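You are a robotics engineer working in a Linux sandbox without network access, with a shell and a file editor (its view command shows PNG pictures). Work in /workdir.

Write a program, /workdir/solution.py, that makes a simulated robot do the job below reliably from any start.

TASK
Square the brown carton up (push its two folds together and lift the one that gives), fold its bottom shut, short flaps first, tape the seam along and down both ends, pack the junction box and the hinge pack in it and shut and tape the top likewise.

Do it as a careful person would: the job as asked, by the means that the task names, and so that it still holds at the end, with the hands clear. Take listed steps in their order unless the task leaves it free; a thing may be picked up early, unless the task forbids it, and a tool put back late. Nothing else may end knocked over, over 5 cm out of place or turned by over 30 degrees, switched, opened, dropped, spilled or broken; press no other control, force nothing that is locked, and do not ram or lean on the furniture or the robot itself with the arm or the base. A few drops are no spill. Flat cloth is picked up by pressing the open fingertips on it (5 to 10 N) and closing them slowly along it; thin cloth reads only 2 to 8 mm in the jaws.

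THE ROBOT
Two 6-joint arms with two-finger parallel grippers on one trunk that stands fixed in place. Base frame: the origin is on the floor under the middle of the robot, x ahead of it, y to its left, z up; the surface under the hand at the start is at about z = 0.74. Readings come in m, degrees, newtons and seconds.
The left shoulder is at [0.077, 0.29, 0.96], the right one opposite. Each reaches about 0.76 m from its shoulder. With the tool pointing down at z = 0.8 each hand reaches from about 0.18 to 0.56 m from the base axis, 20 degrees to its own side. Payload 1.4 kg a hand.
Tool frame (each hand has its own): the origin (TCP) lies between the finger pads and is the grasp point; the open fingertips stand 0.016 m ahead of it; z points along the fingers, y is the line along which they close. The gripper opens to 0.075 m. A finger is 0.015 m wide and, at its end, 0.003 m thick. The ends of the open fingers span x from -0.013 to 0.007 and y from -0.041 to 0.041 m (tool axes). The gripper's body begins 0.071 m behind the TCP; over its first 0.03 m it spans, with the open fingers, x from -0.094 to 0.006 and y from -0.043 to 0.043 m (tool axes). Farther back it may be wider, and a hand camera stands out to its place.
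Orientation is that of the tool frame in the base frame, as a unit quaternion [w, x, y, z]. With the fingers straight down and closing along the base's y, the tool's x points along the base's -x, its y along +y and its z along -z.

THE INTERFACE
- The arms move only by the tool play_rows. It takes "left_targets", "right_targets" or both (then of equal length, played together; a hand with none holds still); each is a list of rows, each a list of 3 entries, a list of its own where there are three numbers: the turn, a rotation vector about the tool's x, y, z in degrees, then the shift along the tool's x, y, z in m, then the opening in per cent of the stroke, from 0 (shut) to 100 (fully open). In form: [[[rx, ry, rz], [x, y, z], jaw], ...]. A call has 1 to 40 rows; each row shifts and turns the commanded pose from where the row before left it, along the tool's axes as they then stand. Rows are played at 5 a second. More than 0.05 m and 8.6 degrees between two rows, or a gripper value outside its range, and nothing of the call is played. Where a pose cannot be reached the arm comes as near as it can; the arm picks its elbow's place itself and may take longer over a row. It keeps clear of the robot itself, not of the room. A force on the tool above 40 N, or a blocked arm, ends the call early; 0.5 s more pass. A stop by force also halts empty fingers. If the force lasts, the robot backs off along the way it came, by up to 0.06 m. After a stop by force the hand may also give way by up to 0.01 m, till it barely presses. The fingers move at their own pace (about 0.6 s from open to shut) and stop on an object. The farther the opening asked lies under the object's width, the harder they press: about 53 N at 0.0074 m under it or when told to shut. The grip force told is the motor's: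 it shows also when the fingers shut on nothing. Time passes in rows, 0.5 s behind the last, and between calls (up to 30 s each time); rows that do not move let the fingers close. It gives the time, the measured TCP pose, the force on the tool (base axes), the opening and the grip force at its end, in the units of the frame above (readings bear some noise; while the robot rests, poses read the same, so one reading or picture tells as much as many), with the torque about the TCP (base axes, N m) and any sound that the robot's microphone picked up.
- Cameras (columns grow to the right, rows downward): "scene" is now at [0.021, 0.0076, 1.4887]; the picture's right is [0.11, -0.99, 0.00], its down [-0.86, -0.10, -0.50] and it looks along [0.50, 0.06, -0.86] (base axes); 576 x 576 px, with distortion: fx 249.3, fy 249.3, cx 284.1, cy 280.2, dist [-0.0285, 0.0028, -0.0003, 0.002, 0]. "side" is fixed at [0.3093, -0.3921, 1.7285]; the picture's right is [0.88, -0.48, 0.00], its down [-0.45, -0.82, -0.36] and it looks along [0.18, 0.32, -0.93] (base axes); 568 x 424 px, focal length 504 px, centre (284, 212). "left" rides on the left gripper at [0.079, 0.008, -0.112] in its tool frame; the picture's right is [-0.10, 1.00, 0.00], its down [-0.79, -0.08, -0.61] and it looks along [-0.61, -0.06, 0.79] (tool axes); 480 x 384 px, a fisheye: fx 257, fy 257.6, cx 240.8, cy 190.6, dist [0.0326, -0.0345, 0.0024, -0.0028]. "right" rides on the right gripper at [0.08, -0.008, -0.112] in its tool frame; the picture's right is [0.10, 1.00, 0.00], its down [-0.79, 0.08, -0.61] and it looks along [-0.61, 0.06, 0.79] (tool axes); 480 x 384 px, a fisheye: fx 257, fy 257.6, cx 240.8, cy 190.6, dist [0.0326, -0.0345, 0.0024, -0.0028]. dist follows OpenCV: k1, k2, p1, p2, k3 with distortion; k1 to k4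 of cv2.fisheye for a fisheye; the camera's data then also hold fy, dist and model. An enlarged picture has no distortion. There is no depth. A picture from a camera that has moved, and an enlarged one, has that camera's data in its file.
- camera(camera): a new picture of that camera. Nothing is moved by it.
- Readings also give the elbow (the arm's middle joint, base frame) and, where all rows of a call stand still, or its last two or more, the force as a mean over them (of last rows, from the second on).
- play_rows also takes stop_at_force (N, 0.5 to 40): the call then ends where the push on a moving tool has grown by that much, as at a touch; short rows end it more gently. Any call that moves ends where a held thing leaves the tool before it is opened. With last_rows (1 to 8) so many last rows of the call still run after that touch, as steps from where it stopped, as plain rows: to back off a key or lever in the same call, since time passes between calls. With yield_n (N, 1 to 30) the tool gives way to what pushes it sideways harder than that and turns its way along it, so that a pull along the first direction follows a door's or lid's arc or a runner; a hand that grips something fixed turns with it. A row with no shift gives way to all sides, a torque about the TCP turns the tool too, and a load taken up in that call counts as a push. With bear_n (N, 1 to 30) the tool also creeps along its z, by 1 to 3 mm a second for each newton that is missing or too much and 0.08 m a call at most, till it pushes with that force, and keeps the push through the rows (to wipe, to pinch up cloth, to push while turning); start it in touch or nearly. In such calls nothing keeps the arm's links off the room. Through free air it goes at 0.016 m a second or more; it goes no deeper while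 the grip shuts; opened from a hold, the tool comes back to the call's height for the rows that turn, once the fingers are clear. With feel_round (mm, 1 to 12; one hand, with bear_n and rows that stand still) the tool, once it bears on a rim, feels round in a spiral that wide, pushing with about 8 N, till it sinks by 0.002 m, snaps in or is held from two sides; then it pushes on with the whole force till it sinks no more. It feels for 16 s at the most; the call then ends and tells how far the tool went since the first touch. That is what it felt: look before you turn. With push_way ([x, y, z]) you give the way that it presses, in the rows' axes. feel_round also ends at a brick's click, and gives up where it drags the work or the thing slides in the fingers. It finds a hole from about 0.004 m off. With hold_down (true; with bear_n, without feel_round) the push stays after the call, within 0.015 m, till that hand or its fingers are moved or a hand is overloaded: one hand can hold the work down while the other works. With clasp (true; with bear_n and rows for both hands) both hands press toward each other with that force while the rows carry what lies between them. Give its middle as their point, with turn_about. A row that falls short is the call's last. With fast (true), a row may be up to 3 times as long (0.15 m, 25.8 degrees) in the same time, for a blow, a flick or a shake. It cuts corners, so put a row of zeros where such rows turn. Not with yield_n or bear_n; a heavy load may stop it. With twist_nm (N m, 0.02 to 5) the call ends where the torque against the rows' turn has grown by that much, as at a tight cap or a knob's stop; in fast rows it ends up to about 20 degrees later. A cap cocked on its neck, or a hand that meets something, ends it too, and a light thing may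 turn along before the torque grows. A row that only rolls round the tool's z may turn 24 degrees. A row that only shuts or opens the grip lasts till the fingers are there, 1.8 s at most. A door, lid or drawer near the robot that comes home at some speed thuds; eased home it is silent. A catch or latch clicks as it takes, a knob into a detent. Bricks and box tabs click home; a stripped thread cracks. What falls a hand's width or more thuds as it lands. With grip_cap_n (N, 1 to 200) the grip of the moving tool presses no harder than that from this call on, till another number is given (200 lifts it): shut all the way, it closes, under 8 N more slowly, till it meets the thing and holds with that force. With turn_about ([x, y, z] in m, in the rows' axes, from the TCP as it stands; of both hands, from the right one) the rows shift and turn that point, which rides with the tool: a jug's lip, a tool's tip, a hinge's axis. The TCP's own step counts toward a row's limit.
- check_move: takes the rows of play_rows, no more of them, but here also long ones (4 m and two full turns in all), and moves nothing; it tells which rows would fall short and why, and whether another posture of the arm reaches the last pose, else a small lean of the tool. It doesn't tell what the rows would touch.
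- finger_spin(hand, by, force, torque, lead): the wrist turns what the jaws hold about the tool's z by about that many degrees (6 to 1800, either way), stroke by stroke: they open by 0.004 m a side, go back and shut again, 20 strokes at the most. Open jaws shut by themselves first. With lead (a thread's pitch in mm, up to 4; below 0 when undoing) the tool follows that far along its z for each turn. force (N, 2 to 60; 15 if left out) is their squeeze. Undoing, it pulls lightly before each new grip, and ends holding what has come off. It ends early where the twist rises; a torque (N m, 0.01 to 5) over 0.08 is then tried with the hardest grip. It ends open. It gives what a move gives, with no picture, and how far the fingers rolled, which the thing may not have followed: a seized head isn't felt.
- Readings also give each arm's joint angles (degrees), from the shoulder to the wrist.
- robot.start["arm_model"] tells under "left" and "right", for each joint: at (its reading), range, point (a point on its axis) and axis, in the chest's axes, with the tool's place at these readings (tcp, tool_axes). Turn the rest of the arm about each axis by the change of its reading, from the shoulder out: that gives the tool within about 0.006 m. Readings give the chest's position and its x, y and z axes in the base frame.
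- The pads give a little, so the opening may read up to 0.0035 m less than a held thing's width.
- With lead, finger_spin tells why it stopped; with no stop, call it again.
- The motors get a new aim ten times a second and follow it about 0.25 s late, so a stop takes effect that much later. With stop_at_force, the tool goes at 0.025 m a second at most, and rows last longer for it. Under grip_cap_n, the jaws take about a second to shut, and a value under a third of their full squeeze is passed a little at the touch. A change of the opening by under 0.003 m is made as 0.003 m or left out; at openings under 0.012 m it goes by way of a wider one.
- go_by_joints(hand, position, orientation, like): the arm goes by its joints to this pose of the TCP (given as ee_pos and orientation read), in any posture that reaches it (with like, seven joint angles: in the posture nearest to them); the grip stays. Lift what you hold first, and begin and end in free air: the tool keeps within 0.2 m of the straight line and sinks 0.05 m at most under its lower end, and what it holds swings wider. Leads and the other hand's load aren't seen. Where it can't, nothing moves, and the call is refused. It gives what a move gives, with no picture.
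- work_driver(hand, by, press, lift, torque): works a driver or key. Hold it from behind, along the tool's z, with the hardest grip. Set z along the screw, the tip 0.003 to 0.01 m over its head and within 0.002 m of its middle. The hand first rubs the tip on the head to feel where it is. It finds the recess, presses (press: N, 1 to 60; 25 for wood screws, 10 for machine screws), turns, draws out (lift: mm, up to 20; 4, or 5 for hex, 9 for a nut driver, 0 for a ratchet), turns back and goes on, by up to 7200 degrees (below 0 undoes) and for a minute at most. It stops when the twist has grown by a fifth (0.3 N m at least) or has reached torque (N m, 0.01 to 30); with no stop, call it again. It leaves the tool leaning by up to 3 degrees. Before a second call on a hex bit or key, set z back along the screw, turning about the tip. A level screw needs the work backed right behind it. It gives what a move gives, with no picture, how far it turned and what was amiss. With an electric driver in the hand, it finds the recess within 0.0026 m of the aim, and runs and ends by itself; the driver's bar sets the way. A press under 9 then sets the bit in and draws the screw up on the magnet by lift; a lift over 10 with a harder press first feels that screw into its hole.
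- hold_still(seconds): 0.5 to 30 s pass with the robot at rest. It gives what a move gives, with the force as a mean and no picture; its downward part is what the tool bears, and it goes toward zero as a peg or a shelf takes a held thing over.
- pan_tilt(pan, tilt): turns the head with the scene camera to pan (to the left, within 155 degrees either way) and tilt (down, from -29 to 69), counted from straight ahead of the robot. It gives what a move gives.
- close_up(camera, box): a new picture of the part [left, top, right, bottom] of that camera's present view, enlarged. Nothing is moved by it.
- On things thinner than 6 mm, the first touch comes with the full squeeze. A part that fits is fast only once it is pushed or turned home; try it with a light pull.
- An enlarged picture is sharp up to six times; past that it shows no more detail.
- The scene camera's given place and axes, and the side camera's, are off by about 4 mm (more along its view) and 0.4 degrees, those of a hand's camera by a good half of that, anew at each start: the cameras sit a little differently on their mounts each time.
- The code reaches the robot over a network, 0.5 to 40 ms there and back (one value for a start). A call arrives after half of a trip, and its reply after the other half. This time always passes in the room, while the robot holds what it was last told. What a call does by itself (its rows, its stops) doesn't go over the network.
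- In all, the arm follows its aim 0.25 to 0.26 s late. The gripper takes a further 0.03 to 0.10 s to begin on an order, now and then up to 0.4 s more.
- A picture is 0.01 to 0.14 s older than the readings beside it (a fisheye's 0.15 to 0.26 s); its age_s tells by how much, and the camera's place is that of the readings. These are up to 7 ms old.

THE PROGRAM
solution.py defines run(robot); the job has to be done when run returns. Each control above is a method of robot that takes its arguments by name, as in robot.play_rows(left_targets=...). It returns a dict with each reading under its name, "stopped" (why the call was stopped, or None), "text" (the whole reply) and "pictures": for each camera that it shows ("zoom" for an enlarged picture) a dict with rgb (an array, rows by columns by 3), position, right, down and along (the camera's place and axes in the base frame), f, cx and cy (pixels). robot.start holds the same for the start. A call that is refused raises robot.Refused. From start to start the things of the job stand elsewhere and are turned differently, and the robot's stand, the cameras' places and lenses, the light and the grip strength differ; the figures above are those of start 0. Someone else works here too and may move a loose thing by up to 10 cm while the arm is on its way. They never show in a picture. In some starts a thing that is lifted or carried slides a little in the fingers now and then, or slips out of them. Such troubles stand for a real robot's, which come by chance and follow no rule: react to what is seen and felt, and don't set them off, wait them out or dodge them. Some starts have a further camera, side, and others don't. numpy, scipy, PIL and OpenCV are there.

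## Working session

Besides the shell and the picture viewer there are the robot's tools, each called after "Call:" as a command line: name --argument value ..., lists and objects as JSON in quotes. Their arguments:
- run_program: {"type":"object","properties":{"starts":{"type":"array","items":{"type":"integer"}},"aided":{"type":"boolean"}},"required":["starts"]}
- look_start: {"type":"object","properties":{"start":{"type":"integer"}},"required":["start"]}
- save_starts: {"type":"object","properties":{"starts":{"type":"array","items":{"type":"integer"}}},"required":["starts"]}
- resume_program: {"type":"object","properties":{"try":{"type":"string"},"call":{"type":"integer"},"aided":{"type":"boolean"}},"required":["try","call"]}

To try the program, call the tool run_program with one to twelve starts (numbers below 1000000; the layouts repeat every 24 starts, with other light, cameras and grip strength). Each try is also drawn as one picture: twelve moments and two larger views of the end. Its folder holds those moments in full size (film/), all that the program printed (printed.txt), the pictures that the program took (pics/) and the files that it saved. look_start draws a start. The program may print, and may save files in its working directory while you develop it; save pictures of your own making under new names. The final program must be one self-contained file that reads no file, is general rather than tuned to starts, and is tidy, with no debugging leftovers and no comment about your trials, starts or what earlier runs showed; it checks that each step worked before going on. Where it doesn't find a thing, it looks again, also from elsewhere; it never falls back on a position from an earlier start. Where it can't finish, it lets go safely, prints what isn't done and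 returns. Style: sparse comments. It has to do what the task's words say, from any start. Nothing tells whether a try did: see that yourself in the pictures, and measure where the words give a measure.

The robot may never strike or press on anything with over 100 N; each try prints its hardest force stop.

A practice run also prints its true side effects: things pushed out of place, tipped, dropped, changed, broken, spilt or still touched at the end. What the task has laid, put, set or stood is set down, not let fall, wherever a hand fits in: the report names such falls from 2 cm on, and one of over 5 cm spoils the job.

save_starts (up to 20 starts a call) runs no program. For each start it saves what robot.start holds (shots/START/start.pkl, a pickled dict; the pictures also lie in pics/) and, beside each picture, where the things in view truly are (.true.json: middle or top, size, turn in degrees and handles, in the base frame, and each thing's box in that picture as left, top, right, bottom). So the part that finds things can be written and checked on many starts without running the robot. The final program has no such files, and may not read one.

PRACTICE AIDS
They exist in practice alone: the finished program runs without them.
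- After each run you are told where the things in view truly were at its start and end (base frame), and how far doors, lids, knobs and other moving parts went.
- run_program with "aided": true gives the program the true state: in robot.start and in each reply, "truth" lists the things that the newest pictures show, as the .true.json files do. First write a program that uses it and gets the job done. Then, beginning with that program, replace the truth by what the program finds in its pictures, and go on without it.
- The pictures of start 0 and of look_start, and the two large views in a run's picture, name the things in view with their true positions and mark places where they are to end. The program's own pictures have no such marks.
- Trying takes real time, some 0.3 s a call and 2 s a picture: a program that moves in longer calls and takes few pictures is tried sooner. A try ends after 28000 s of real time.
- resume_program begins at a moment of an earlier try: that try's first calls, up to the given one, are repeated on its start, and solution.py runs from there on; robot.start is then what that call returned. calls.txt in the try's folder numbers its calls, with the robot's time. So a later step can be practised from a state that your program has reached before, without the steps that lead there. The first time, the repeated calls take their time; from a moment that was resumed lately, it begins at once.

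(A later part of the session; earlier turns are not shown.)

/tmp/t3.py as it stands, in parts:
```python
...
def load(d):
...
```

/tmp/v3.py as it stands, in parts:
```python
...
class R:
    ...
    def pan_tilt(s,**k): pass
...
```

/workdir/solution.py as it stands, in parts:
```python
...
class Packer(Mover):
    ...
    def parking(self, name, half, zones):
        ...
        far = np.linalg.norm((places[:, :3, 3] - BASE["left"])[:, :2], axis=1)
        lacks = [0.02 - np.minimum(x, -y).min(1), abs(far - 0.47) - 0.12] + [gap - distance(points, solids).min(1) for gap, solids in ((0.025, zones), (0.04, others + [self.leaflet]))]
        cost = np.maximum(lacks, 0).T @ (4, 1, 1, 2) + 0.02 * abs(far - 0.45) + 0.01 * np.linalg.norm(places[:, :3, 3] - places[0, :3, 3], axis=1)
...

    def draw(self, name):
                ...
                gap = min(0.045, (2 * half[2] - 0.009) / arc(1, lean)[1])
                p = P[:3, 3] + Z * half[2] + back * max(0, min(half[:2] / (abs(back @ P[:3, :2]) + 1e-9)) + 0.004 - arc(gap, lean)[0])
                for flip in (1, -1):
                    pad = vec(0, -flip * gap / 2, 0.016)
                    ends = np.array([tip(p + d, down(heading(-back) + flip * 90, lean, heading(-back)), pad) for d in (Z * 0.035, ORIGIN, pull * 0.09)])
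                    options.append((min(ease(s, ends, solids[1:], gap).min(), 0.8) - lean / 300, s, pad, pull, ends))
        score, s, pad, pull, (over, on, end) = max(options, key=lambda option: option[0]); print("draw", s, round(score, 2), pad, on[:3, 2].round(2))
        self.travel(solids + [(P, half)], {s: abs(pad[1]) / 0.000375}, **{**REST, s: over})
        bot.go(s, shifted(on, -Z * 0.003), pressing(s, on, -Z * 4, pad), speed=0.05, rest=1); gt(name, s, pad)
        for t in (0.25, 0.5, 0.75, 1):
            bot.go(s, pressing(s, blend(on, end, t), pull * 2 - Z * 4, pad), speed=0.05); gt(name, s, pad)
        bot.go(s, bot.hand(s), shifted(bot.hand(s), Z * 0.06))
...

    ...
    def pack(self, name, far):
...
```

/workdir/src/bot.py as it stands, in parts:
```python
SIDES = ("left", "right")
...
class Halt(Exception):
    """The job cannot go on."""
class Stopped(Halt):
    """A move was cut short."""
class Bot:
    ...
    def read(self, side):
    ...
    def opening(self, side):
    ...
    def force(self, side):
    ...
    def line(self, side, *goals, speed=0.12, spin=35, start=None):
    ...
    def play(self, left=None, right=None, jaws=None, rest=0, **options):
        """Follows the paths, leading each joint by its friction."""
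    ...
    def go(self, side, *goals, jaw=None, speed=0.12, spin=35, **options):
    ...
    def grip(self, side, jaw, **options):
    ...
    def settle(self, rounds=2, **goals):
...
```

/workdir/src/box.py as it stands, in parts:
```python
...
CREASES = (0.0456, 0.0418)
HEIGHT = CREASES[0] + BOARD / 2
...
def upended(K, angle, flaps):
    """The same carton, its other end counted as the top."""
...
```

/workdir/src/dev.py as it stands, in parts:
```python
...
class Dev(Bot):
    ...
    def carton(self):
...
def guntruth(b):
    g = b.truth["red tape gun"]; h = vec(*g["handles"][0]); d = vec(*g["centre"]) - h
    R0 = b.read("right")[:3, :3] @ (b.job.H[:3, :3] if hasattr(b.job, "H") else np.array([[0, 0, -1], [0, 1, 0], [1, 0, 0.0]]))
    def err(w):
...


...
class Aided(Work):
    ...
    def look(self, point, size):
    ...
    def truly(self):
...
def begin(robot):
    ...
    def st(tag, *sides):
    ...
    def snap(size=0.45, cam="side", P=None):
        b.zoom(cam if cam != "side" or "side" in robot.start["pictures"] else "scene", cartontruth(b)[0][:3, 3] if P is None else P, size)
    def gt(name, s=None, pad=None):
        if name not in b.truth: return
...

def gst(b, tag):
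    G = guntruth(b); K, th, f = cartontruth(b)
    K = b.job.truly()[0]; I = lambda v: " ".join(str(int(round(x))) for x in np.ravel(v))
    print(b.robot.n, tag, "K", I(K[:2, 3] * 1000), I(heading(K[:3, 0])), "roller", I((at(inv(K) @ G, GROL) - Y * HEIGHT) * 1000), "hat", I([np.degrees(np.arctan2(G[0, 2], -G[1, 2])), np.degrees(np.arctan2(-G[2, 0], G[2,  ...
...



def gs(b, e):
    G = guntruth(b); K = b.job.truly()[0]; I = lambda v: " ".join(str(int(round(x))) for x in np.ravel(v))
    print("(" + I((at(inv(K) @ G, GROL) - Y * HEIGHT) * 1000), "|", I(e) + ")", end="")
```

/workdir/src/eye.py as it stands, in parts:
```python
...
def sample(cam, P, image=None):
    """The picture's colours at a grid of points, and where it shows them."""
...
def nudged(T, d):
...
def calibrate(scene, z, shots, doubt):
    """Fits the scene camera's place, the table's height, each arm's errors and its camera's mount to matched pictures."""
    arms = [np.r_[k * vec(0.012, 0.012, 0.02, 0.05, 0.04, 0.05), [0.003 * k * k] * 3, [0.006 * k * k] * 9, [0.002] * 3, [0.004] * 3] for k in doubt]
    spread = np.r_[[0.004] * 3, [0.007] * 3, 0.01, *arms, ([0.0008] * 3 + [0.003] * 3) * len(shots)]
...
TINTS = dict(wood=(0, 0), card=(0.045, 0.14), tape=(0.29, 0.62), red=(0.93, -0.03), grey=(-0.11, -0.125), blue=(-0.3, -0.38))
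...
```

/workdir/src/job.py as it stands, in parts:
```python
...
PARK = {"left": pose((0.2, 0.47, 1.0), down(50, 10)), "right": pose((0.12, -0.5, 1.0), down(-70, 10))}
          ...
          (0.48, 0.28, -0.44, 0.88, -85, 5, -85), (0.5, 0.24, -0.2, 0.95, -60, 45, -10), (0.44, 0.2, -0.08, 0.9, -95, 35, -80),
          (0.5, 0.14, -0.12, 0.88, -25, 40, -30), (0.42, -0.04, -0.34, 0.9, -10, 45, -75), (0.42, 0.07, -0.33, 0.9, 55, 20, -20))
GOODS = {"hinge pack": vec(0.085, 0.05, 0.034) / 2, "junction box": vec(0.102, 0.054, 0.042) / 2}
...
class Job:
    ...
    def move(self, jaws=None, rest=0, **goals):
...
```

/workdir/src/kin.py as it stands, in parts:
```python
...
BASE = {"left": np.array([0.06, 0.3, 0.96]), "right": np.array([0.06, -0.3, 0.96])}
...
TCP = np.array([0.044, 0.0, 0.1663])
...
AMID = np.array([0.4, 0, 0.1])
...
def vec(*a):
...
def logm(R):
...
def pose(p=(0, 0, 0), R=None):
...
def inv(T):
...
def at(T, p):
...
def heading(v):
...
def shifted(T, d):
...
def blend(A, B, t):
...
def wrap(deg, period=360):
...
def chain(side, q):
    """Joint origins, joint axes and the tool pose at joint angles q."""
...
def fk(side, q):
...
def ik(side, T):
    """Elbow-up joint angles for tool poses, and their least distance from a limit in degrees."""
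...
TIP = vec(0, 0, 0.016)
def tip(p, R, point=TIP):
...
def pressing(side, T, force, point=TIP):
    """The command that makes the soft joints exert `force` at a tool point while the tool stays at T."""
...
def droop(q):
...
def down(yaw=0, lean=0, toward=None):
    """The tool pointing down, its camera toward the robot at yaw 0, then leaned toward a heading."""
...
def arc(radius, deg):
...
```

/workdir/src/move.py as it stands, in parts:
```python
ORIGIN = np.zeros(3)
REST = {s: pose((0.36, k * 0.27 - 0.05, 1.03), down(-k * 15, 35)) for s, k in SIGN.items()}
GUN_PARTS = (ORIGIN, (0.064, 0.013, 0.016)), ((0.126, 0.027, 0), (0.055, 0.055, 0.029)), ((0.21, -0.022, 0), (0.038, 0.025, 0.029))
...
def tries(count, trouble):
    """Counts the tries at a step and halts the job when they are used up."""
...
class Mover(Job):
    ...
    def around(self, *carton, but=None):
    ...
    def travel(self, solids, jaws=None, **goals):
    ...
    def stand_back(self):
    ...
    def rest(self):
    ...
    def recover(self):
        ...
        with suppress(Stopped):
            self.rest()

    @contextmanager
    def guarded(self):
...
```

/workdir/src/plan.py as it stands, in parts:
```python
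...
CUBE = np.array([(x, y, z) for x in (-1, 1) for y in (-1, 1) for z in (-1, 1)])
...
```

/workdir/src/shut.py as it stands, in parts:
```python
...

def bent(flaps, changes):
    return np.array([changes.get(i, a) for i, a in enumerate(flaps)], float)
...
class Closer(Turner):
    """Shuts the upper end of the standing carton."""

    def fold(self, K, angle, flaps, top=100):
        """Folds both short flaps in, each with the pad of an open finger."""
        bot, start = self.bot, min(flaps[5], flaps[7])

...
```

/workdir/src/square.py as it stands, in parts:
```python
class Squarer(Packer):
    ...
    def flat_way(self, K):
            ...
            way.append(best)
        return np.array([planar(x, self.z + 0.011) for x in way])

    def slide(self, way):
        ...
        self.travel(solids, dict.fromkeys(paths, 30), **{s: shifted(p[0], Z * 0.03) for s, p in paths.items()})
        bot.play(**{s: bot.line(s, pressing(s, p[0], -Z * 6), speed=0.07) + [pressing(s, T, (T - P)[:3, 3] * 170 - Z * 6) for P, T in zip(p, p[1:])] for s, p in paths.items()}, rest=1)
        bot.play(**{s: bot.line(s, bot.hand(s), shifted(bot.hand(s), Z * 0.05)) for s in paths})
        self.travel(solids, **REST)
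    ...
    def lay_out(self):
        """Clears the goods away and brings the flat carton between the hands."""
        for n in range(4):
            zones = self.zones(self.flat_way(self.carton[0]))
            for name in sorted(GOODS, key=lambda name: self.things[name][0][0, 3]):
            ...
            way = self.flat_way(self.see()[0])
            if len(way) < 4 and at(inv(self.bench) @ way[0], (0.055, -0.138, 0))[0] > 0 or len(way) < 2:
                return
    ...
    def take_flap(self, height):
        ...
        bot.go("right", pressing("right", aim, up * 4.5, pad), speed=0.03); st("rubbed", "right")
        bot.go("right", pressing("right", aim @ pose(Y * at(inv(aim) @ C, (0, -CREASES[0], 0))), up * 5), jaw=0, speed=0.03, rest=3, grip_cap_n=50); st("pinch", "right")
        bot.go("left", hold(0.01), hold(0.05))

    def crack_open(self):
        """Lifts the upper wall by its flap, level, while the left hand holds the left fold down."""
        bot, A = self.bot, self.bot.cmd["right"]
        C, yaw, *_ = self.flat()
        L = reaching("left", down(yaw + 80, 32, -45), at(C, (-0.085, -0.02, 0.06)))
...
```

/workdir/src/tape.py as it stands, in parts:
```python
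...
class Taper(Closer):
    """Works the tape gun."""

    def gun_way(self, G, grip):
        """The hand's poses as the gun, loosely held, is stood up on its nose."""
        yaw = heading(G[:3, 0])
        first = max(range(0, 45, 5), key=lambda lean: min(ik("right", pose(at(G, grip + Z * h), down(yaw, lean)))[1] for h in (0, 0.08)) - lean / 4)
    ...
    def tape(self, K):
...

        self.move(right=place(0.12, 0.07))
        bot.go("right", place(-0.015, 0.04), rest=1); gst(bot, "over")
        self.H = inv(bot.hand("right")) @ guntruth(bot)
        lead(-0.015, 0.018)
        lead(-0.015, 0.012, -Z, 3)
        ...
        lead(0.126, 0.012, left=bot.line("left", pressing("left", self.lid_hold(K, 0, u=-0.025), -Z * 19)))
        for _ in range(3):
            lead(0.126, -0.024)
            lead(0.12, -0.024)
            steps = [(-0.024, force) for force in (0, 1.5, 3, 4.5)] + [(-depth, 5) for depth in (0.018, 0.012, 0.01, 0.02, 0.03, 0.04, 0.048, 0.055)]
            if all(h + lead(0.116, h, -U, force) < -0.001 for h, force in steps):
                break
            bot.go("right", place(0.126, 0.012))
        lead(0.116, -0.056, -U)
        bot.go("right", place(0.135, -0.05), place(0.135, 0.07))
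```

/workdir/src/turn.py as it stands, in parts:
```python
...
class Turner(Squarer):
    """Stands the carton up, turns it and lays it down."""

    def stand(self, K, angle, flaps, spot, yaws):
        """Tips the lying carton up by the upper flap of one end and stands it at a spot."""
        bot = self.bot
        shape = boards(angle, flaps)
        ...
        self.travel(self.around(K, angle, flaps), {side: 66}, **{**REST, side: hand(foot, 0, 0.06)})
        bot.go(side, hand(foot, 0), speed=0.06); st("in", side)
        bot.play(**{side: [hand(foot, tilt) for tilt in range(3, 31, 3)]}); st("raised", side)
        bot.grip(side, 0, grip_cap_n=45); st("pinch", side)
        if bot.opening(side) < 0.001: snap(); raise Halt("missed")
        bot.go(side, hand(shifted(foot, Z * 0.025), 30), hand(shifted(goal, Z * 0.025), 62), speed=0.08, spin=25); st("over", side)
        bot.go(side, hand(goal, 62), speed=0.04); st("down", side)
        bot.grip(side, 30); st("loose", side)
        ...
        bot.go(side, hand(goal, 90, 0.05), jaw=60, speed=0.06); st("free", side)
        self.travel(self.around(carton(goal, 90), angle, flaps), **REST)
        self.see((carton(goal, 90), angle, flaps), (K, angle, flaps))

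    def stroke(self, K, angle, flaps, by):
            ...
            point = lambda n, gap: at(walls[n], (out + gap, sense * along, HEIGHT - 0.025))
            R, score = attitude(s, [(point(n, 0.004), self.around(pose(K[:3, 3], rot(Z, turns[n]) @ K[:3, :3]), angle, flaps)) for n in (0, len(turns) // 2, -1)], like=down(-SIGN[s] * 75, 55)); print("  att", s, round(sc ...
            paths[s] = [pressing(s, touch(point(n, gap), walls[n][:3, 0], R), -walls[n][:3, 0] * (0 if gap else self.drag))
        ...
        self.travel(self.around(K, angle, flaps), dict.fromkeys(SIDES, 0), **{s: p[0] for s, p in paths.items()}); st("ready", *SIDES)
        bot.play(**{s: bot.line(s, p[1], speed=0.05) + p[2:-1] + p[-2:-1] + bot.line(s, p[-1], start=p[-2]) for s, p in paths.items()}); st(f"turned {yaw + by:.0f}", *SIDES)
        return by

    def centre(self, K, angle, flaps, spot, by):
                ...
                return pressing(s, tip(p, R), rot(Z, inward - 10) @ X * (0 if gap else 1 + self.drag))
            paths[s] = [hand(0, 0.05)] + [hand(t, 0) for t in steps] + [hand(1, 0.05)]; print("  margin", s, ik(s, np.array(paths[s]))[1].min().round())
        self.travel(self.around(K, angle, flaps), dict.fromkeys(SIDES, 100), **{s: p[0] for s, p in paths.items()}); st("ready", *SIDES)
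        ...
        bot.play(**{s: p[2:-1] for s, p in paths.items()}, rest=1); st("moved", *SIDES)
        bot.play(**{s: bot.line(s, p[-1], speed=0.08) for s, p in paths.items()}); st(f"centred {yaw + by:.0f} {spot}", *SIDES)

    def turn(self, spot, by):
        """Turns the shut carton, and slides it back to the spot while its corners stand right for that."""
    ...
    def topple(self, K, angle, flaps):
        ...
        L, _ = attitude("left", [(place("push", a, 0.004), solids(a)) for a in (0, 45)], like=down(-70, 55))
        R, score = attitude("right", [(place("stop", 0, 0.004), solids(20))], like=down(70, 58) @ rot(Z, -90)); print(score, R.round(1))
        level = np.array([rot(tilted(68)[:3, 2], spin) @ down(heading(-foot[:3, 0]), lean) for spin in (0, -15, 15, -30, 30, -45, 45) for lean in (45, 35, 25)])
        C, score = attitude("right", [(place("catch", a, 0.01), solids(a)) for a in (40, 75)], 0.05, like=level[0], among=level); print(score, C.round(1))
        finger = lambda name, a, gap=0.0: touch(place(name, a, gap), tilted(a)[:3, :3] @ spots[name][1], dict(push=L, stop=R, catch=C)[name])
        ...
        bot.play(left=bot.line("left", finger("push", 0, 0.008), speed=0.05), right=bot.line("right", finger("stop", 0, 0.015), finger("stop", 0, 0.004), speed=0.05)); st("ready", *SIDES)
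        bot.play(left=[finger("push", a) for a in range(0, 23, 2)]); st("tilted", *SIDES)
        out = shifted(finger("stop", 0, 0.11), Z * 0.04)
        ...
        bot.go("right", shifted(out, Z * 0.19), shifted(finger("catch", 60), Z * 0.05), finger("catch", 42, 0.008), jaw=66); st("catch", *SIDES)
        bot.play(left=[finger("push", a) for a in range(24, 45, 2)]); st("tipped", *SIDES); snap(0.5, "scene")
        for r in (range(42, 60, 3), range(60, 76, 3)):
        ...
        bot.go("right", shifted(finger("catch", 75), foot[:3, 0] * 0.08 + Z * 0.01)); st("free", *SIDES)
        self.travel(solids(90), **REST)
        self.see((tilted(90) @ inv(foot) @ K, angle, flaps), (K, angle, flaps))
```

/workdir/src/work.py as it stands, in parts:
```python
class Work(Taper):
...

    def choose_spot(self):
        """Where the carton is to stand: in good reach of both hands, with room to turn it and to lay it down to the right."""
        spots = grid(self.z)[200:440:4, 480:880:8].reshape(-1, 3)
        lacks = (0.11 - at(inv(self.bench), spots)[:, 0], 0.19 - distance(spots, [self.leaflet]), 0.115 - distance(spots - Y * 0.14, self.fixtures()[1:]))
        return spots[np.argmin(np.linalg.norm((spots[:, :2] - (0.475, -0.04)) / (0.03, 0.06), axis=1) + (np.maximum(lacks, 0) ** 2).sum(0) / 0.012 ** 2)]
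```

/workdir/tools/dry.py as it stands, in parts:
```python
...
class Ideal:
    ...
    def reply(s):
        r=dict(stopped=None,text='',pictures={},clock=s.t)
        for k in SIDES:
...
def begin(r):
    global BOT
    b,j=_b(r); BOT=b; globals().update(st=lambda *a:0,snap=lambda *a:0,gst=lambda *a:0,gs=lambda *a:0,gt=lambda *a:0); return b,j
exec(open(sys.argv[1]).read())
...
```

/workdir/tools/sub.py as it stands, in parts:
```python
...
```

```bash
cd /workdir && python3 tools/put.py eye <<'E'
def slip(side, q, arm):
    """How far the joints truly stand from their readings: offsets, droop, and a shift of the tool as far as the posture allows."""
    points, axes, T = chain(side, q)
    J = np.c_[np.cross(axes, T[:3, 3] - points), axes]
    step = J @ np.linalg.solve(J.T @ J + 0.007 * np.eye(6), np.r_[arm[6:9], 0, 0, 0])
    return arm[:6] + droop(q) + step / max(1, abs(step).max() / 0.08)

def truer(side, q, arm):
    """The tool's true pose at read joint angles."""
    T = fk(side, q + slip(side, q, arm))
    return shifted(T, arm[9:18].reshape(3, 3) @ (at(T, -TCP) - BASE[side] - AMID))

def joints(side, T, arm):
    q, margin = ik(side, shifted(T, -arm[9:18].reshape(3, 3) @ (at(T, -TCP) - BASE[side] - AMID)))
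    return q - slip(side, q - slip(side, q - arm[:6], arm), arm), margin
E
python3 - <<'E'
exec(open('/workdir/tools/sub.py').read())
sub('eye','[0.003 * k * k] * 3, [0.006 * k * k] * 9','[0.009 * k] * 3, [0.005 * k] * 9','k * vec(0.012, 0.012, 0.02, 0.05, 0.04, 0.05)','vec(0.01, 0.01, 0.015), k * vec(0.05, 0.04, 0.05)')
sub('job','(0.42, 0.07, -0.33, 0.9, 55, 20, -20))','(0.42, 0.07, -0.33, 0.9, 55, 20, -20),\n          (0.46, 0.26, -0.42, 0.85, -85, 52, -5))')
sub('goods','+ 0.004 - arc(gap, lean)[0])','- arc(gap, lean)[0])','for d in (Z * 0.035, ORIGIN, pull * 0.09)','for d in (Z * 0.035 + back * 0.012, ORIGIN, pull * 0.09)',', 0.8) - lean / 300',', 0.5) - lean / 60',
 'bot.go(s, shifted(on, -Z * 0.003), pressing(s, on, -Z * 4, pad), speed=0.05, rest=1)','bot.go(s, shifted(over, -Z * 0.03), shifted(on, Z * 0.005), shifted(on, -Z * 0.006), pressing(s, on, -Z * 4, pad), speed=0.04, rest=1)',
 '''        for t in (0.25, 0.5, 0.75, 1):
            bot.go(s, pressing(s, blend(on, end, t), pull * 2 - Z * 4, pad), speed=0.05)''','''        bot.go(s, pressing(s, on, pull * 2 - Z * 5, pad), pressing(s, end, pull * 2 - Z * 5, pad), speed=0.05)''')
sub('square','''        bot.play(**{s: bot.line(s, pressing(s, p[0], -Z * 6), speed=0.07) + [pressing(s, T, (T - P)[:3, 3] * 170 - Z * 6) for P, T in zip(p, p[1:])] for s, p in paths.items()}, rest=1)
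''','''        travel = {s: np.linalg.norm((p[-1] - p[0])[:3, 3]) + 0.001 for s, p in paths.items()}
        press = {s: 3 + 6 * travel[s] / max(travel.values()) for s in paths}
        bot.play(**{s: bot.line(s, shifted(p[0], -Z * 0.005), pressing(s, p[0], -Z * press[s]), speed=0.07)
                    + [pressing(s, T, ((T - P)[:3, 3] * 22 - Z) * press[s]) for P, T in zip(p, p[1:])] for s, p in paths.items()}, rest=1)
''','self.z + 0.011) for x in way','self.z + 0.008) for x in way',
'''        bot.go("right", pressing("right", aim @ pose(Y * at(inv(aim) @ C, (0, -CREASES[0], 0))), up * 5), jaw=0, speed=0.03, rest=3, grip_cap_n=50); st("pinch", "right")
        bot.go("left", hold(0.01), hold(0.05))
''','''        aim = aim @ pose(Y * at(inv(aim) @ C, (0, -CREASES[0], 0)))
        bot.go("right", pressing("right", aim, up * 5), jaw=0, speed=0.03, rest=4, grip_cap_n=50)
        bot.go("right", shifted(aim, Z * 0.012), speed=0.06, rest=1); st("pinch", "right")
        bot.go("left", hold(0.01), hold(0.05))
''','''        bot, A = self.bot, self.bot.cmd["right"]
        C, yaw''','''        bot, way = self.bot, self.flat_way(self.carton[0])
        moves = way @ inv(way[0])
        moves = moves[:1 + np.cumprod(ik("right", moves[1:] @ bot.cmd["right"])[1] > 3).sum()]
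        self.travel(self.around(), left=REST["left"])
        bot.play(right=moves @ bot.cmd["right"]); st(f"moved {len(moves)}/{len(way)}")
        self.carton = moves[-1] @ self.carton[0], *self.carton[1:]
        A = pressing("right", bot.cmd["right"], Z * 2)
        C, yaw''','for n in range(4):\n            zones','for n in range(3):\n            zones','if len(way) < 4 and','if len(way) < 5 + 2 * n and')
sub('turn','''st(f"turned {yaw + by:.0f}", *SIDES)
''','''st(f"turned {yaw + by:.0f}", *SIDES)
        self.carton = nudged(K, vec(0, 0, 0, 0, 0, np.radians(by) * 0.8)), angle, flaps
''','''st(f"centred {yaw + by:.0f} {spot}", *SIDES)
''','''st(f"centred {yaw + by:.0f} {spot}", *SIDES)
        self.carton = nudged(K, vec(*shift, 0, 0, np.radians(by))), angle, flaps
''','        if bot.opening(side) < 0.001: snap(); raise Halt("missed")\n','        if bot.opening(side) < 0.001:\n            raise Stopped("the flap is not in the hand")\n',
'''        self.travel(self.around(carton(goal, 90), angle, flaps), **REST)
        self.see((carton(goal, 90), angle, flaps), (K, angle, flaps))
''','''        self.rest()
''','''        bot.go(side, hand(foot, 0), speed=0.06)''','''        self.carton = carton(goal, 90), angle, bent(flaps, {i: 0})
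        bot.go(side, hand(foot, 0), speed=0.06)''','def stand(self','def tip_up(self',
'''        self.travel(solids(90), **REST)
        self.see((tilted(90) @ inv(foot) @ K, angle, flaps), (K, angle, flaps))
''','''        self.rest()
''','''        bot.play(left=[finger("push", a) for a in range(0, 23, 2)])''','''        self.carton = tilted(90) @ inv(foot) @ K, angle, flaps
        bot.play(left=[finger("push", a) for a in range(0, 23, 2)])''','; snap(0.5, "scene")','','; print(score, R.round(1))','','; print(score, C.round(1))','; print("catch", round(score, 2))','; print("  att", s, round(score, 2), R[:, 2].round(1), R[:, 0].round(1))','; score < 0.4 and print("!! att", s, round(score, 2))',
'; print("  margin", s, ik(s, np.array(paths[s]))[1].min().round())','')
s=open('/workdir/src/shut.py').read(); a=s.index('def bent'); b=s.index('def rim')
open('/workdir/src/box.py','a').write('\n\n'+s[a:b].rstrip()+'\n'); open('/workdir/src/shut.py','w').write(s[:a]+s[b:])
sub('turn','lays it down."""\n\n','lays it down."""\n\n    drag = 1.0\n\n')
sub('shut','standing carton."""\n\n','standing carton."""\n\n    holding = None\n\n')
sub('tape','tape gun."""\n\n','tape gun."""\n\n    H = None\n\n')
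E
python3 tools/put.py turn <<'E'
    def turn(self, spot, by, slack=1.0):
        """Turns the standing carton, and slides it back to the spot while its corners stand right for that."""
        K, angle, flaps = self.see()
        for n in tries(14, "the carton does not turn"):
            yaw, tried = heading(K[:3, 0]), 0
            away, slant = np.linalg.norm((spot[:2] - K[:2, 3]) / (0.025, 0.045)) > slack + n // 9, wrap(yaw - CORNERED, 180)
            turned = abs(by) < 7 * (slack + n // 9)
            if turned and not away:
                return
            with self.guarded():
                if away and -24 < slant < 32:
                    tried = np.clip(slant + by, -20, 22) - slant
                    self.centre(K, angle, flaps, spot, tried)
                else:
                    tried = self.stroke(K, angle, flaps, -slant if turned else by)
            K, angle, flaps = self.see()
            by -= tried + wrap(heading(K[:3, 0]) - yaw - tried, 180)

    def turn_to(self, spot, yaw, slack=1.0):
        self.turn(spot, wrap(yaw - heading(self.carton[0][:3, 0]), 180), slack)

    def upright(self):
        return self.carton[0][2, 1] > 0.7

    def stand(self, spot, yaws):
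        """Stands the lying carton up, with the end on top that counted as its bottom."""
        self.carton = upended(*self.carton)
        for _ in tries(4, "the carton does not stand up"):
            lying = self.carton
            with self.guarded():
                self.tip_up(*lying, spot, yaws)
            self.see(self.carton, lying)
            if self.upright():
                return

    def lay_down(self):
        for _ in tries(4, "the carton does not lie down"):
            self.turn_to(self.spot + Y * 0.05, -177)
            standing = self.carton
            with self.guarded():
                self.topple(*standing)
            self.see(self.carton, standing)
            if not self.upright():
                return
E
python3 tools/put.py shut <<'E'
-roll
    def recover(self):
        self.holding = None
        super().recover()

    def hold_down(self, aside):
        """Holds the left short flap down with the left fingertips, so far beyond its middle."""
        bot, (K, angle, flaps) = self.bot, self.carton
        F = rim(K, angle, 7)
        if not self.holding:
            stations = [(at(F, (0.034, v, h)), self.around(K, angle, bent(flaps, {4: far, 5: 90, 6: near}), but=7))
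                        for v, h, far, near in ((-0.025, 0.004, 40, 0), (-0.025, 0.004, 64, 0), (0.005, 0.004, 31, 40), (0.005, 0.07, 31, 40))]
            self.holding = attitude("left", stations, like=down(heading(F[:3, 0]) + 22, 50))[0], None; print("hold", self.holding[0][:, 2].round(1), self.holding[0][:, 0].round(1))
        L, before = self.holding
        hold = lambda v, h: touch(at(F, (0.034, v, h)), Z, L)
        if before == aside:
            return
        if before is None:
            self.travel(self.around(K, angle, flaps), dict(left=0), left=hold(aside, 0.07))
        else:
            bot.go("left", hold(before, 0.016), speed=0.04)
        over = hold(aside, 0.016 + 0.034 / np.tan(np.radians(np.clip(flaps[7], 45, 90))))
        bot.go("left", over, speed=0.05, rest=1)
        fix = (over - bot.hand("left"))[:3, 3] * (1, 1, 0)
        bot.go("left", shifted(hold(aside, 0), fix), pressing("left", shifted(hold(aside, -0.005), fix), -Z * 3), speed=0.04); st("held", "left")
        self.holding = L, aside

    def nip(self, K, angle, flaps):
        """Squeezes the right short flap toward its wall so that it stays down."""
        bot, E = self.bot, rim(K, angle, 5)
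        options = [(lean, tilt, aside) for lean in (10, 15, 20) for tilt in range(-16, 33, 4) for aside in (0, 0.012, 0.024, 0.036)]
        hand = lambda lean, tilt, aside, inside, h, wide: tip(at(E, (inside, aside, h)), E[:3, :3] @ astride(-1, lean, tilt), vec(0, wide / 2, 0.016))
        way = (0.036, 0.055, 0.056), (0.036, -0.042, 0.056), (0.028, -0.042, 0.029)
        solids = self.around(K, angle, bent(flaps, {5: 180, 7: 95}))
        score = np.min([ease("right", np.array([hand(*o, *w) for o in options]), solids, w[2] + 0.012) for w in way], 0); print("nip", score.max().round(2), options[score.argmax()])
        over, deep, shut = (hand(*options[score.argmax()], *w) for w in way)
        self.travel(self.around(K, angle, flaps), dict(right=75), right=over)
        bot.go("right", pressing("right", deep, -Z * 2), speed=0.04, rest=1); st("deep", *SIDES)
        bot.settle(right=deep)
        bot.go("right", shifted(bot.cmd["right"], (shut - deep)[:3, 3]), jaw=39, rest=25, grip_cap_n=200); st("nipped", *SIDES)
        bot.go("right", deep, over, jaw=75, speed=0.05); st("free", *SIDES)

    def let_go(self):
        self.bot.grip("right", 25)
        self.bot.go("right", self.bot.cmd["right"] @ pose(-Z * 0.055)); st("free", *SIDES)

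    def roll_far(self, K, angle, flaps):
        way = self.pinch(K, angle, flaps, 4)
        self.bot.play(right=way(flaps[4], ROLLED, (0, 2.5)), rest=20); st("rolled", *SIDES)
        self.bot.play(right=way(ROLLED, 32, (2.5, 0)))
        self.let_go()

    def roll_near(self, K, angle, flaps):
        """Rolls the near flap in and keeps it there till the left hand has caught both long flaps."""
        bot, way = self.bot, self.pinch(K, angle, flaps, 6)
        bot.play(right=way(flaps[6], 42, (0, 3.5))); st("rolled", *SIDES)
        if self.holding:
            bot.go("left", shifted(bot.hand("left") @ pose(-Z * 0.035), Z * 0.055), speed=0.06); st("out", *SIDES)
            self.holding = None
        bot.play(right=way(42, ROLLED, (3.5, 4))); st("rolled", *SIDES)
        self.straddle(*self.see((K, angle, bent(flaps, {6: ROLLED}))))
        bot.play(right=way(ROLLED, 45, (4, 0))); st("back", *SIDES)
        self.let_go()

    def pressed(self):
        """Whether the left hand rests on the flat lid."""
        K, _, flaps = self.carton
        u, h, aside = at(inv(K) @ self.bot.hand("left"), TIP)
        return min(flaps[4], flaps[6]) > 75 and abs(h - HEIGHT) < 0.012 and abs(aside) < 0.017 and abs(u) < 0.095

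    def lift_off(self):
        self.bot.go("left", self.bot.hand("left"), shifted(self.bot.hand("left"), Z * 0.08)); st("off")
        self.rest()

    def shut(self):
        """Folds the short flaps and then the long ones, each time going on from what is seen; ends with the left hand on the lid."""
        for _ in tries(14, "the flaps do not stay shut"):
            K, angle, flaps = self.see()
            far, right, near, left = flaps[4:]
            if self.pressed():
                return
            after = {}
            with self.guarded():
                if self.bot.force("left")[2] > 10:
                    self.lift_off()
                    after = {4: min(far, 50), 6: min(near, 50)}
                elif max(far, near) < 22 and min(left, right) < 40:
                    self.fold(K, angle, flaps)
                    after = {5: 55, 7: 55}
                elif far < 22:
                    self.hold_down(-0.025)
                    (self.nip if right < 80 else self.roll_far)(K, angle, flaps)
                    after = {5: 90, 7: 102} if right < 80 else {4: 32}
                else:
                    if near < 22:
                        self.hold_down(0.005)
                    (self.roll_near if near < 42 else self.straddle)(K, angle, flaps)
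                    self.press(self.carton[0])
                    after = dict.fromkeys(range(4, 8), 90)
            self.carton = *self.carton[:2], bent(flaps, after)
E
python3 tools/put.py tape <<'E'
    def take_gun(self):
        bot = self.bot
        self.travel(self.around(*self.carton), right=PARK["right"])
        G = self.gun()
        way = self.gun_way(G, vec(-0.003, 0, -0.003)); print("gun", ik("right", np.array(way))[1].min().round())
        self.travel(self.around(*self.carton), dict(right=80), right=shifted(way[0], Z * 0.07))
        bot.go("right", way[0], speed=0.06)
        bot.grip("right", 0, grip_cap_n=6); st("handle", "right")
        if not 0.015 < bot.opening("right") < 0.032:
            raise Stopped("the handle is not in the hand")
        bot.load["right"] = 2.2, ORIGIN
        bot.play(right=way, rest=2)
        bot.grip("right", 0, grip_cap_n=200)
        self.H = inv(way[-1]) @ G @ reared(1)
        bot.load["right"] = 3.3, at(self.H, GUN_MIDDLE)
        bot.cargo["right"] = at(self.H, [p + corner * half for p, half in GUN_PARTS[1:] for corner in CUBE])
        bot.go("right", shifted(way[-1], Z * 0.12)); gst(bot, "lifted")

    def lay_gun(self):
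        bot, G = self.bot, self.gun_place
        way = self.gun_way(G, inv(self.H)[:3, 3] * (1, 0, 1))
        T = G @ reared(1) @ inv(self.H)
        self.travel(self.around(*self.carton, but="gun"), right=shifted(T, Z * 0.12))
        bot.go("right", shifted(T, Z * 0.03))
        bot.go("right", T, speed=0.03, rest=1); gst(bot, "nose")
        self.H, self.G, bot.load["right"], bot.cargo["right"] = None, G, (1.0, ORIGIN), np.zeros((0, 3))
        bot.grip("right", 0, grip_cap_n=6)
        bot.play(right=bot.line("right", way[-1]) + way[::-1], rest=1); gst(bot, "laid")
        bot.load["right"] = 0.0, TIP
        bot.grip("right", 70, grip_cap_n=200)
        bot.go("right", shifted(way[0], Z * 0.08))

    def recover(self):
        if self.H is not None and self.bot.opening("right") > 0.012:
            with suppress(Stopped):
                self.bot.go("right", shifted(self.bot.hand("right"), Z * 0.06))
                self.lay_gun()
        self.H = None
        super().recover()

    def taped(self, start, end):
        """The share of this stretch of the seam on which tape shows."""
        K = self.carton[0]
        cam = self.look(K[:3, 3], 0.36)
        strip = np.array([[(u, HEIGHT, v) for u in np.linspace(start, end, 40)] for v in (-0.007, 0.007)])
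        share = sample(cam, at(K, strip), cam["tape"])[0].mean(); print("taped", round(share, 2))
        return share

    def tape_half(self):
        for _ in tries(4, "the tape does not take"):
            self.shut()
            done = False
            with self.guarded():
                self.take_gun()
                done = self.tape(self.see()[0])
                self.lay_gun()
                self.lift_off()
            self.see()
            if self.taped(0.005, 0.095) > 0.8 and done:
                return

    def seal(self):
        self.turn_to(self.site, -107, 1.5)
        self.tape_half()
        self.turn(self.spot, 180)
        self.tape_half()
E
python3 - <<'E'
exec(open('/workdir/tools/sub.py').read())
sub('tape','        self.H = inv(bot.hand("right")) @ guntruth(bot)\n','        gh(self)\n','        self.move(right=place(0.12, 0.07))','        self.travel(self.around(*self.carton, but="gun"), right=place(0.12, 0.07))',
'''        for _ in range(3):
            lead(0.126, -0.024)''','''        rips = bot.rips
        for _ in range(3):
            lead(0.126, -0.024)''','< -0.001 for h, force in steps):','< -0.001 for h, force in steps) and bot.rips > rips + 1:','            bot.go("right", place(0.126, 0.012))\n        lead(0.116, -0.056, -U)\n        bot.go("right", place(0.135, -0.05), place(0.135, 0.07))',
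'            bot.go("right", place(0.13, -0.02), place(0.126, 0.012))\n        lead(0.116, -0.056, -U)\n        bot.go("right", place(0.135, -0.05), place(0.135, 0.07)); print("tab", bot.rips - rips)\n        return bot.rips > rips + 1')
sub('work','def choose_spot(self):','def choose_spot(self, gap):','0.19 - distance','gap - distance')
sub('dev','gt=gt)','gt=gt, gh=gh)','hasattr(b.job, "H")','b.job.H is not None','def gst(b, tag):\n','def gst(b, tag):\n    if not b.truth: return print(b.robot.n, tag)\n','def gs(b, e):\n','def gs(b, e):\n    if not b.truth: return\n','    def gt(name','''    def gh(j):
        if not b.truth: return
        cams = [j.look(at(b.hand("right") @ j.H, GUN_MIDDLE), 0.45), j.glance("right")]
        D = inv(b.hand("right") @ j.H) @ guntruth(b)
        pickle.dump(dict(cams=[{k: v for k, v in c.items() if k not in ("shade", *TINTS)} for c in cams], woods=[j.wood, j.eyes["right"][1]], hand=b.hand("right"), H=j.H, G=guntruth(b), K=j.carton, T=j.truly()), open(f"gun{b.robot.n:04}.pkl", "wb"))
        print("inhand", ((at(D, ROLLER) - ROLLER) * 1000).round(), np.degrees(logm(D[:3, :3])).round())
    def gt(name''')
sub('/workdir/tools/dry.py','gt=lambda *a:0','gt=lambda *a:0,gh=lambda *a:0',"text='',","text='rip',")
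E
python3 tools/put.py work <<'E'
    def prepare(self):
        self.survey()
        self.spot, self.site = self.choose_spot(0.19), self.choose_spot(0.155); print("spot", self.spot, self.site)

    def shut_bottom(self):
        self.stand(self.site + X * 0.01, (-106, -98))
        self.seal()

    def turn_over(self):
        self.lay_down()
        self.stand(self.site, (-55, -45, -35))

    def fill(self):
        self.pack("hinge pack", -1)
        self.pack("junction box", 1)
        self.drag = 2.0

    def steps(self):
        return [("find the things", self.prepare), ("square the carton", self.square), ("shut and tape the bottom", self.shut_bottom),
                ("turn the carton over", self.turn_over), ("pack the goods", self.fill), ("shut and tape the top", self.seal)]
E
cat > exp/e59.py <<'E'

def run(robot):
    b,j=begin(robot)
    try:
        for name,step in j.steps():
            step(); print("DONE",name,b.robot.n,round(b.last["clock"]))
        j.stand_back(); j.see()
    except Halt as e: print('HALT',e); j.recover(); j.see()
    finally:
        robot.pan_tilt(pan=120,tilt=0)
E
python3 tools/dry.py exp/e59.py 1 16 18 2>&1 | sed 's/HANDS [0-9]* ..take_flap.. . //g; s/hold \[[^|]*| //g' | cut -c1-1100; python3 tools/mk.py exp/e59.py
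```

```text
1 344s cpu 5: spot [ 0.515 -0.01 0.741] [ 0.515 -0.01 0.741] | DONE find the things 0 0 | grasp 0.99 0 (0, 12, 0) | grasp 1.06 0 (0, 36, 0) | slide 24 {'left': ([-0.14, 0.09], 24), 'right': ([0.0, -0.03], 24)} | DONE square the carton 57 118 | stand -0.03 right (0.025, -45, 1) -16.0 | fold {'left': np.int64(24), 'right': np.int64(16)} | nip 0.76 (20, 12, 0.024) | roll 0.87 (12, 80) | roll 0.79 (0, 90) | gun 8.0 | !! limit right -10.5 [-17. 57. -59. 17. -24. -7.] | !! recover out of reach | !! limit right -0.8 [-17. 62. -59. 8. -25. -7.] | !! limit right -10.5 [-17. 57. -59. 17. -24. -7.] | gun 8.0 | !! limit right -10.5 [-17. 57. -59. 17. -24. -7.] | !! recover out of reach | !! limit right -0.8 [-17. 62. -59. 8. -25. -7.] | !! limit right -10.5 [-17. 57. -59. 17. -24. -7.] | gun 8.0 | !! limit right -10.5 [-17. 57. -59. 17. -24. -7.] | !! recover out of reach | !! limit right -0.8 [-17. 62. -59. 8. -25. -7.] | !! limit right -10.5 [-17. 57. -59. 17. -24. -7.] | gun 8.0 | !! limit right -10.5 [-17. 57. -59. 17. -24. -7.] | !! recover out of reach | !! limit right -0.8 [-17. 62. -59. 
16 749s cpu 14: spot [ 0.515 -0.07 0.741] [ 0.515 -0.07 0.741] | DONE find the things 0 0 | grasp 1.13 0 (0, 42, 0) | grasp -0.78 0 (-0.024, 60, 0) | draw right -0.17 [ 0. -0.0194 0.016 ] [ 0.59 0.24 -0.77] | grasp 0.32 0 (-0.012, 48, 0) | slide 20 {'right': ([0.0, -0.03], 20)} | DONE square the carton 62 131 | stand 0.22 right (0.025, -45, 1) -16.0 | fold {'left': np.int64(28), 'right': np.int64(16)} | nip 0.76 (20, 12, 0.024) | roll 0.8 (0, 75) | roll 0.27 (0, 90) | gun 43.0 | tab 16 | !! limit left -2.2 [-20. 56. -59. 62. 55. 55.] | gun 43.0 | tab 16 | !! limit left -2.0 [-24. 54. -59. 58. 52. 48.] | DONE shut and tape the bottom 216 390 | !! limit right -7.4 [ -3. 66. -59. 96.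 -51. -107.] | catch 0.52 | !! limit right -1.5 [ -10. 54. -43. 83. -37. -120.] | stand 0.65 left (0, -45, 1) -135.0 | DONE turn the carton over 242 451 | grasp 0.28 1 (0, 30, 0) | grasp 0.3 1 (0, 30, 0) | DONE pack the goods 264 499 | fold {'left': np.int64(20), 'right': np.int64(16)} | nip 0.8 (20, 12, 0.024) | roll 0.51 (0, 80) | roll 0.25 (0, 75) | gun 43.0 | tab 16 | !! att left 0.35 | !! att right 0.33
18 738s cpu 14: spot [0.385 0. 0.74 ] [ 0.415 -0.03 0.74 ] | DONE find the things 0 0 | grasp 1.0 0 (0, 0, 0) | grasp 1.05 0 (0, 18, 0) | slide 9 {'left': ([-0.14, -0.03], 9), 'right': ([0.05, 0.09], 9)} | DONE square the carton 57 112 | stand 0.53 right (0, -30, 1) -16.0 | fold {'left': np.int64(16), 'right': np.int64(16)} | nip 0.76 (20, 12, 0.024) | roll 0.8 (0, 75) | roll 0.52 (0, 85) | !! limit left -0.7 [-11. 46. -32. 89. 69. 103.] | gun 25.0 | tab 16 | gun 25.0 | tab 16 | DONE shut and tape the bottom 215 375 | catch 1.0 | stand 0.85 left (0, -30, 1) -145.0 | DONE turn the carton over 241 435 | grasp 0.29 1 (0, 12, 0) | grasp 0.45 10 (0, 0, 0) | DONE pack the goods 263 483 | fold {'left': np.int64(16), 'right': np.int64(16)} | nip 0.8 (20, 12, 0.024) | roll 0.23 (0, 65) | roll 0.27 (0, 75) | gun 25.0 | tab 16 | !! att left 0.39 | gun 25.0 | tab 16 | DONE shut and tape the top 411 735 | 
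```

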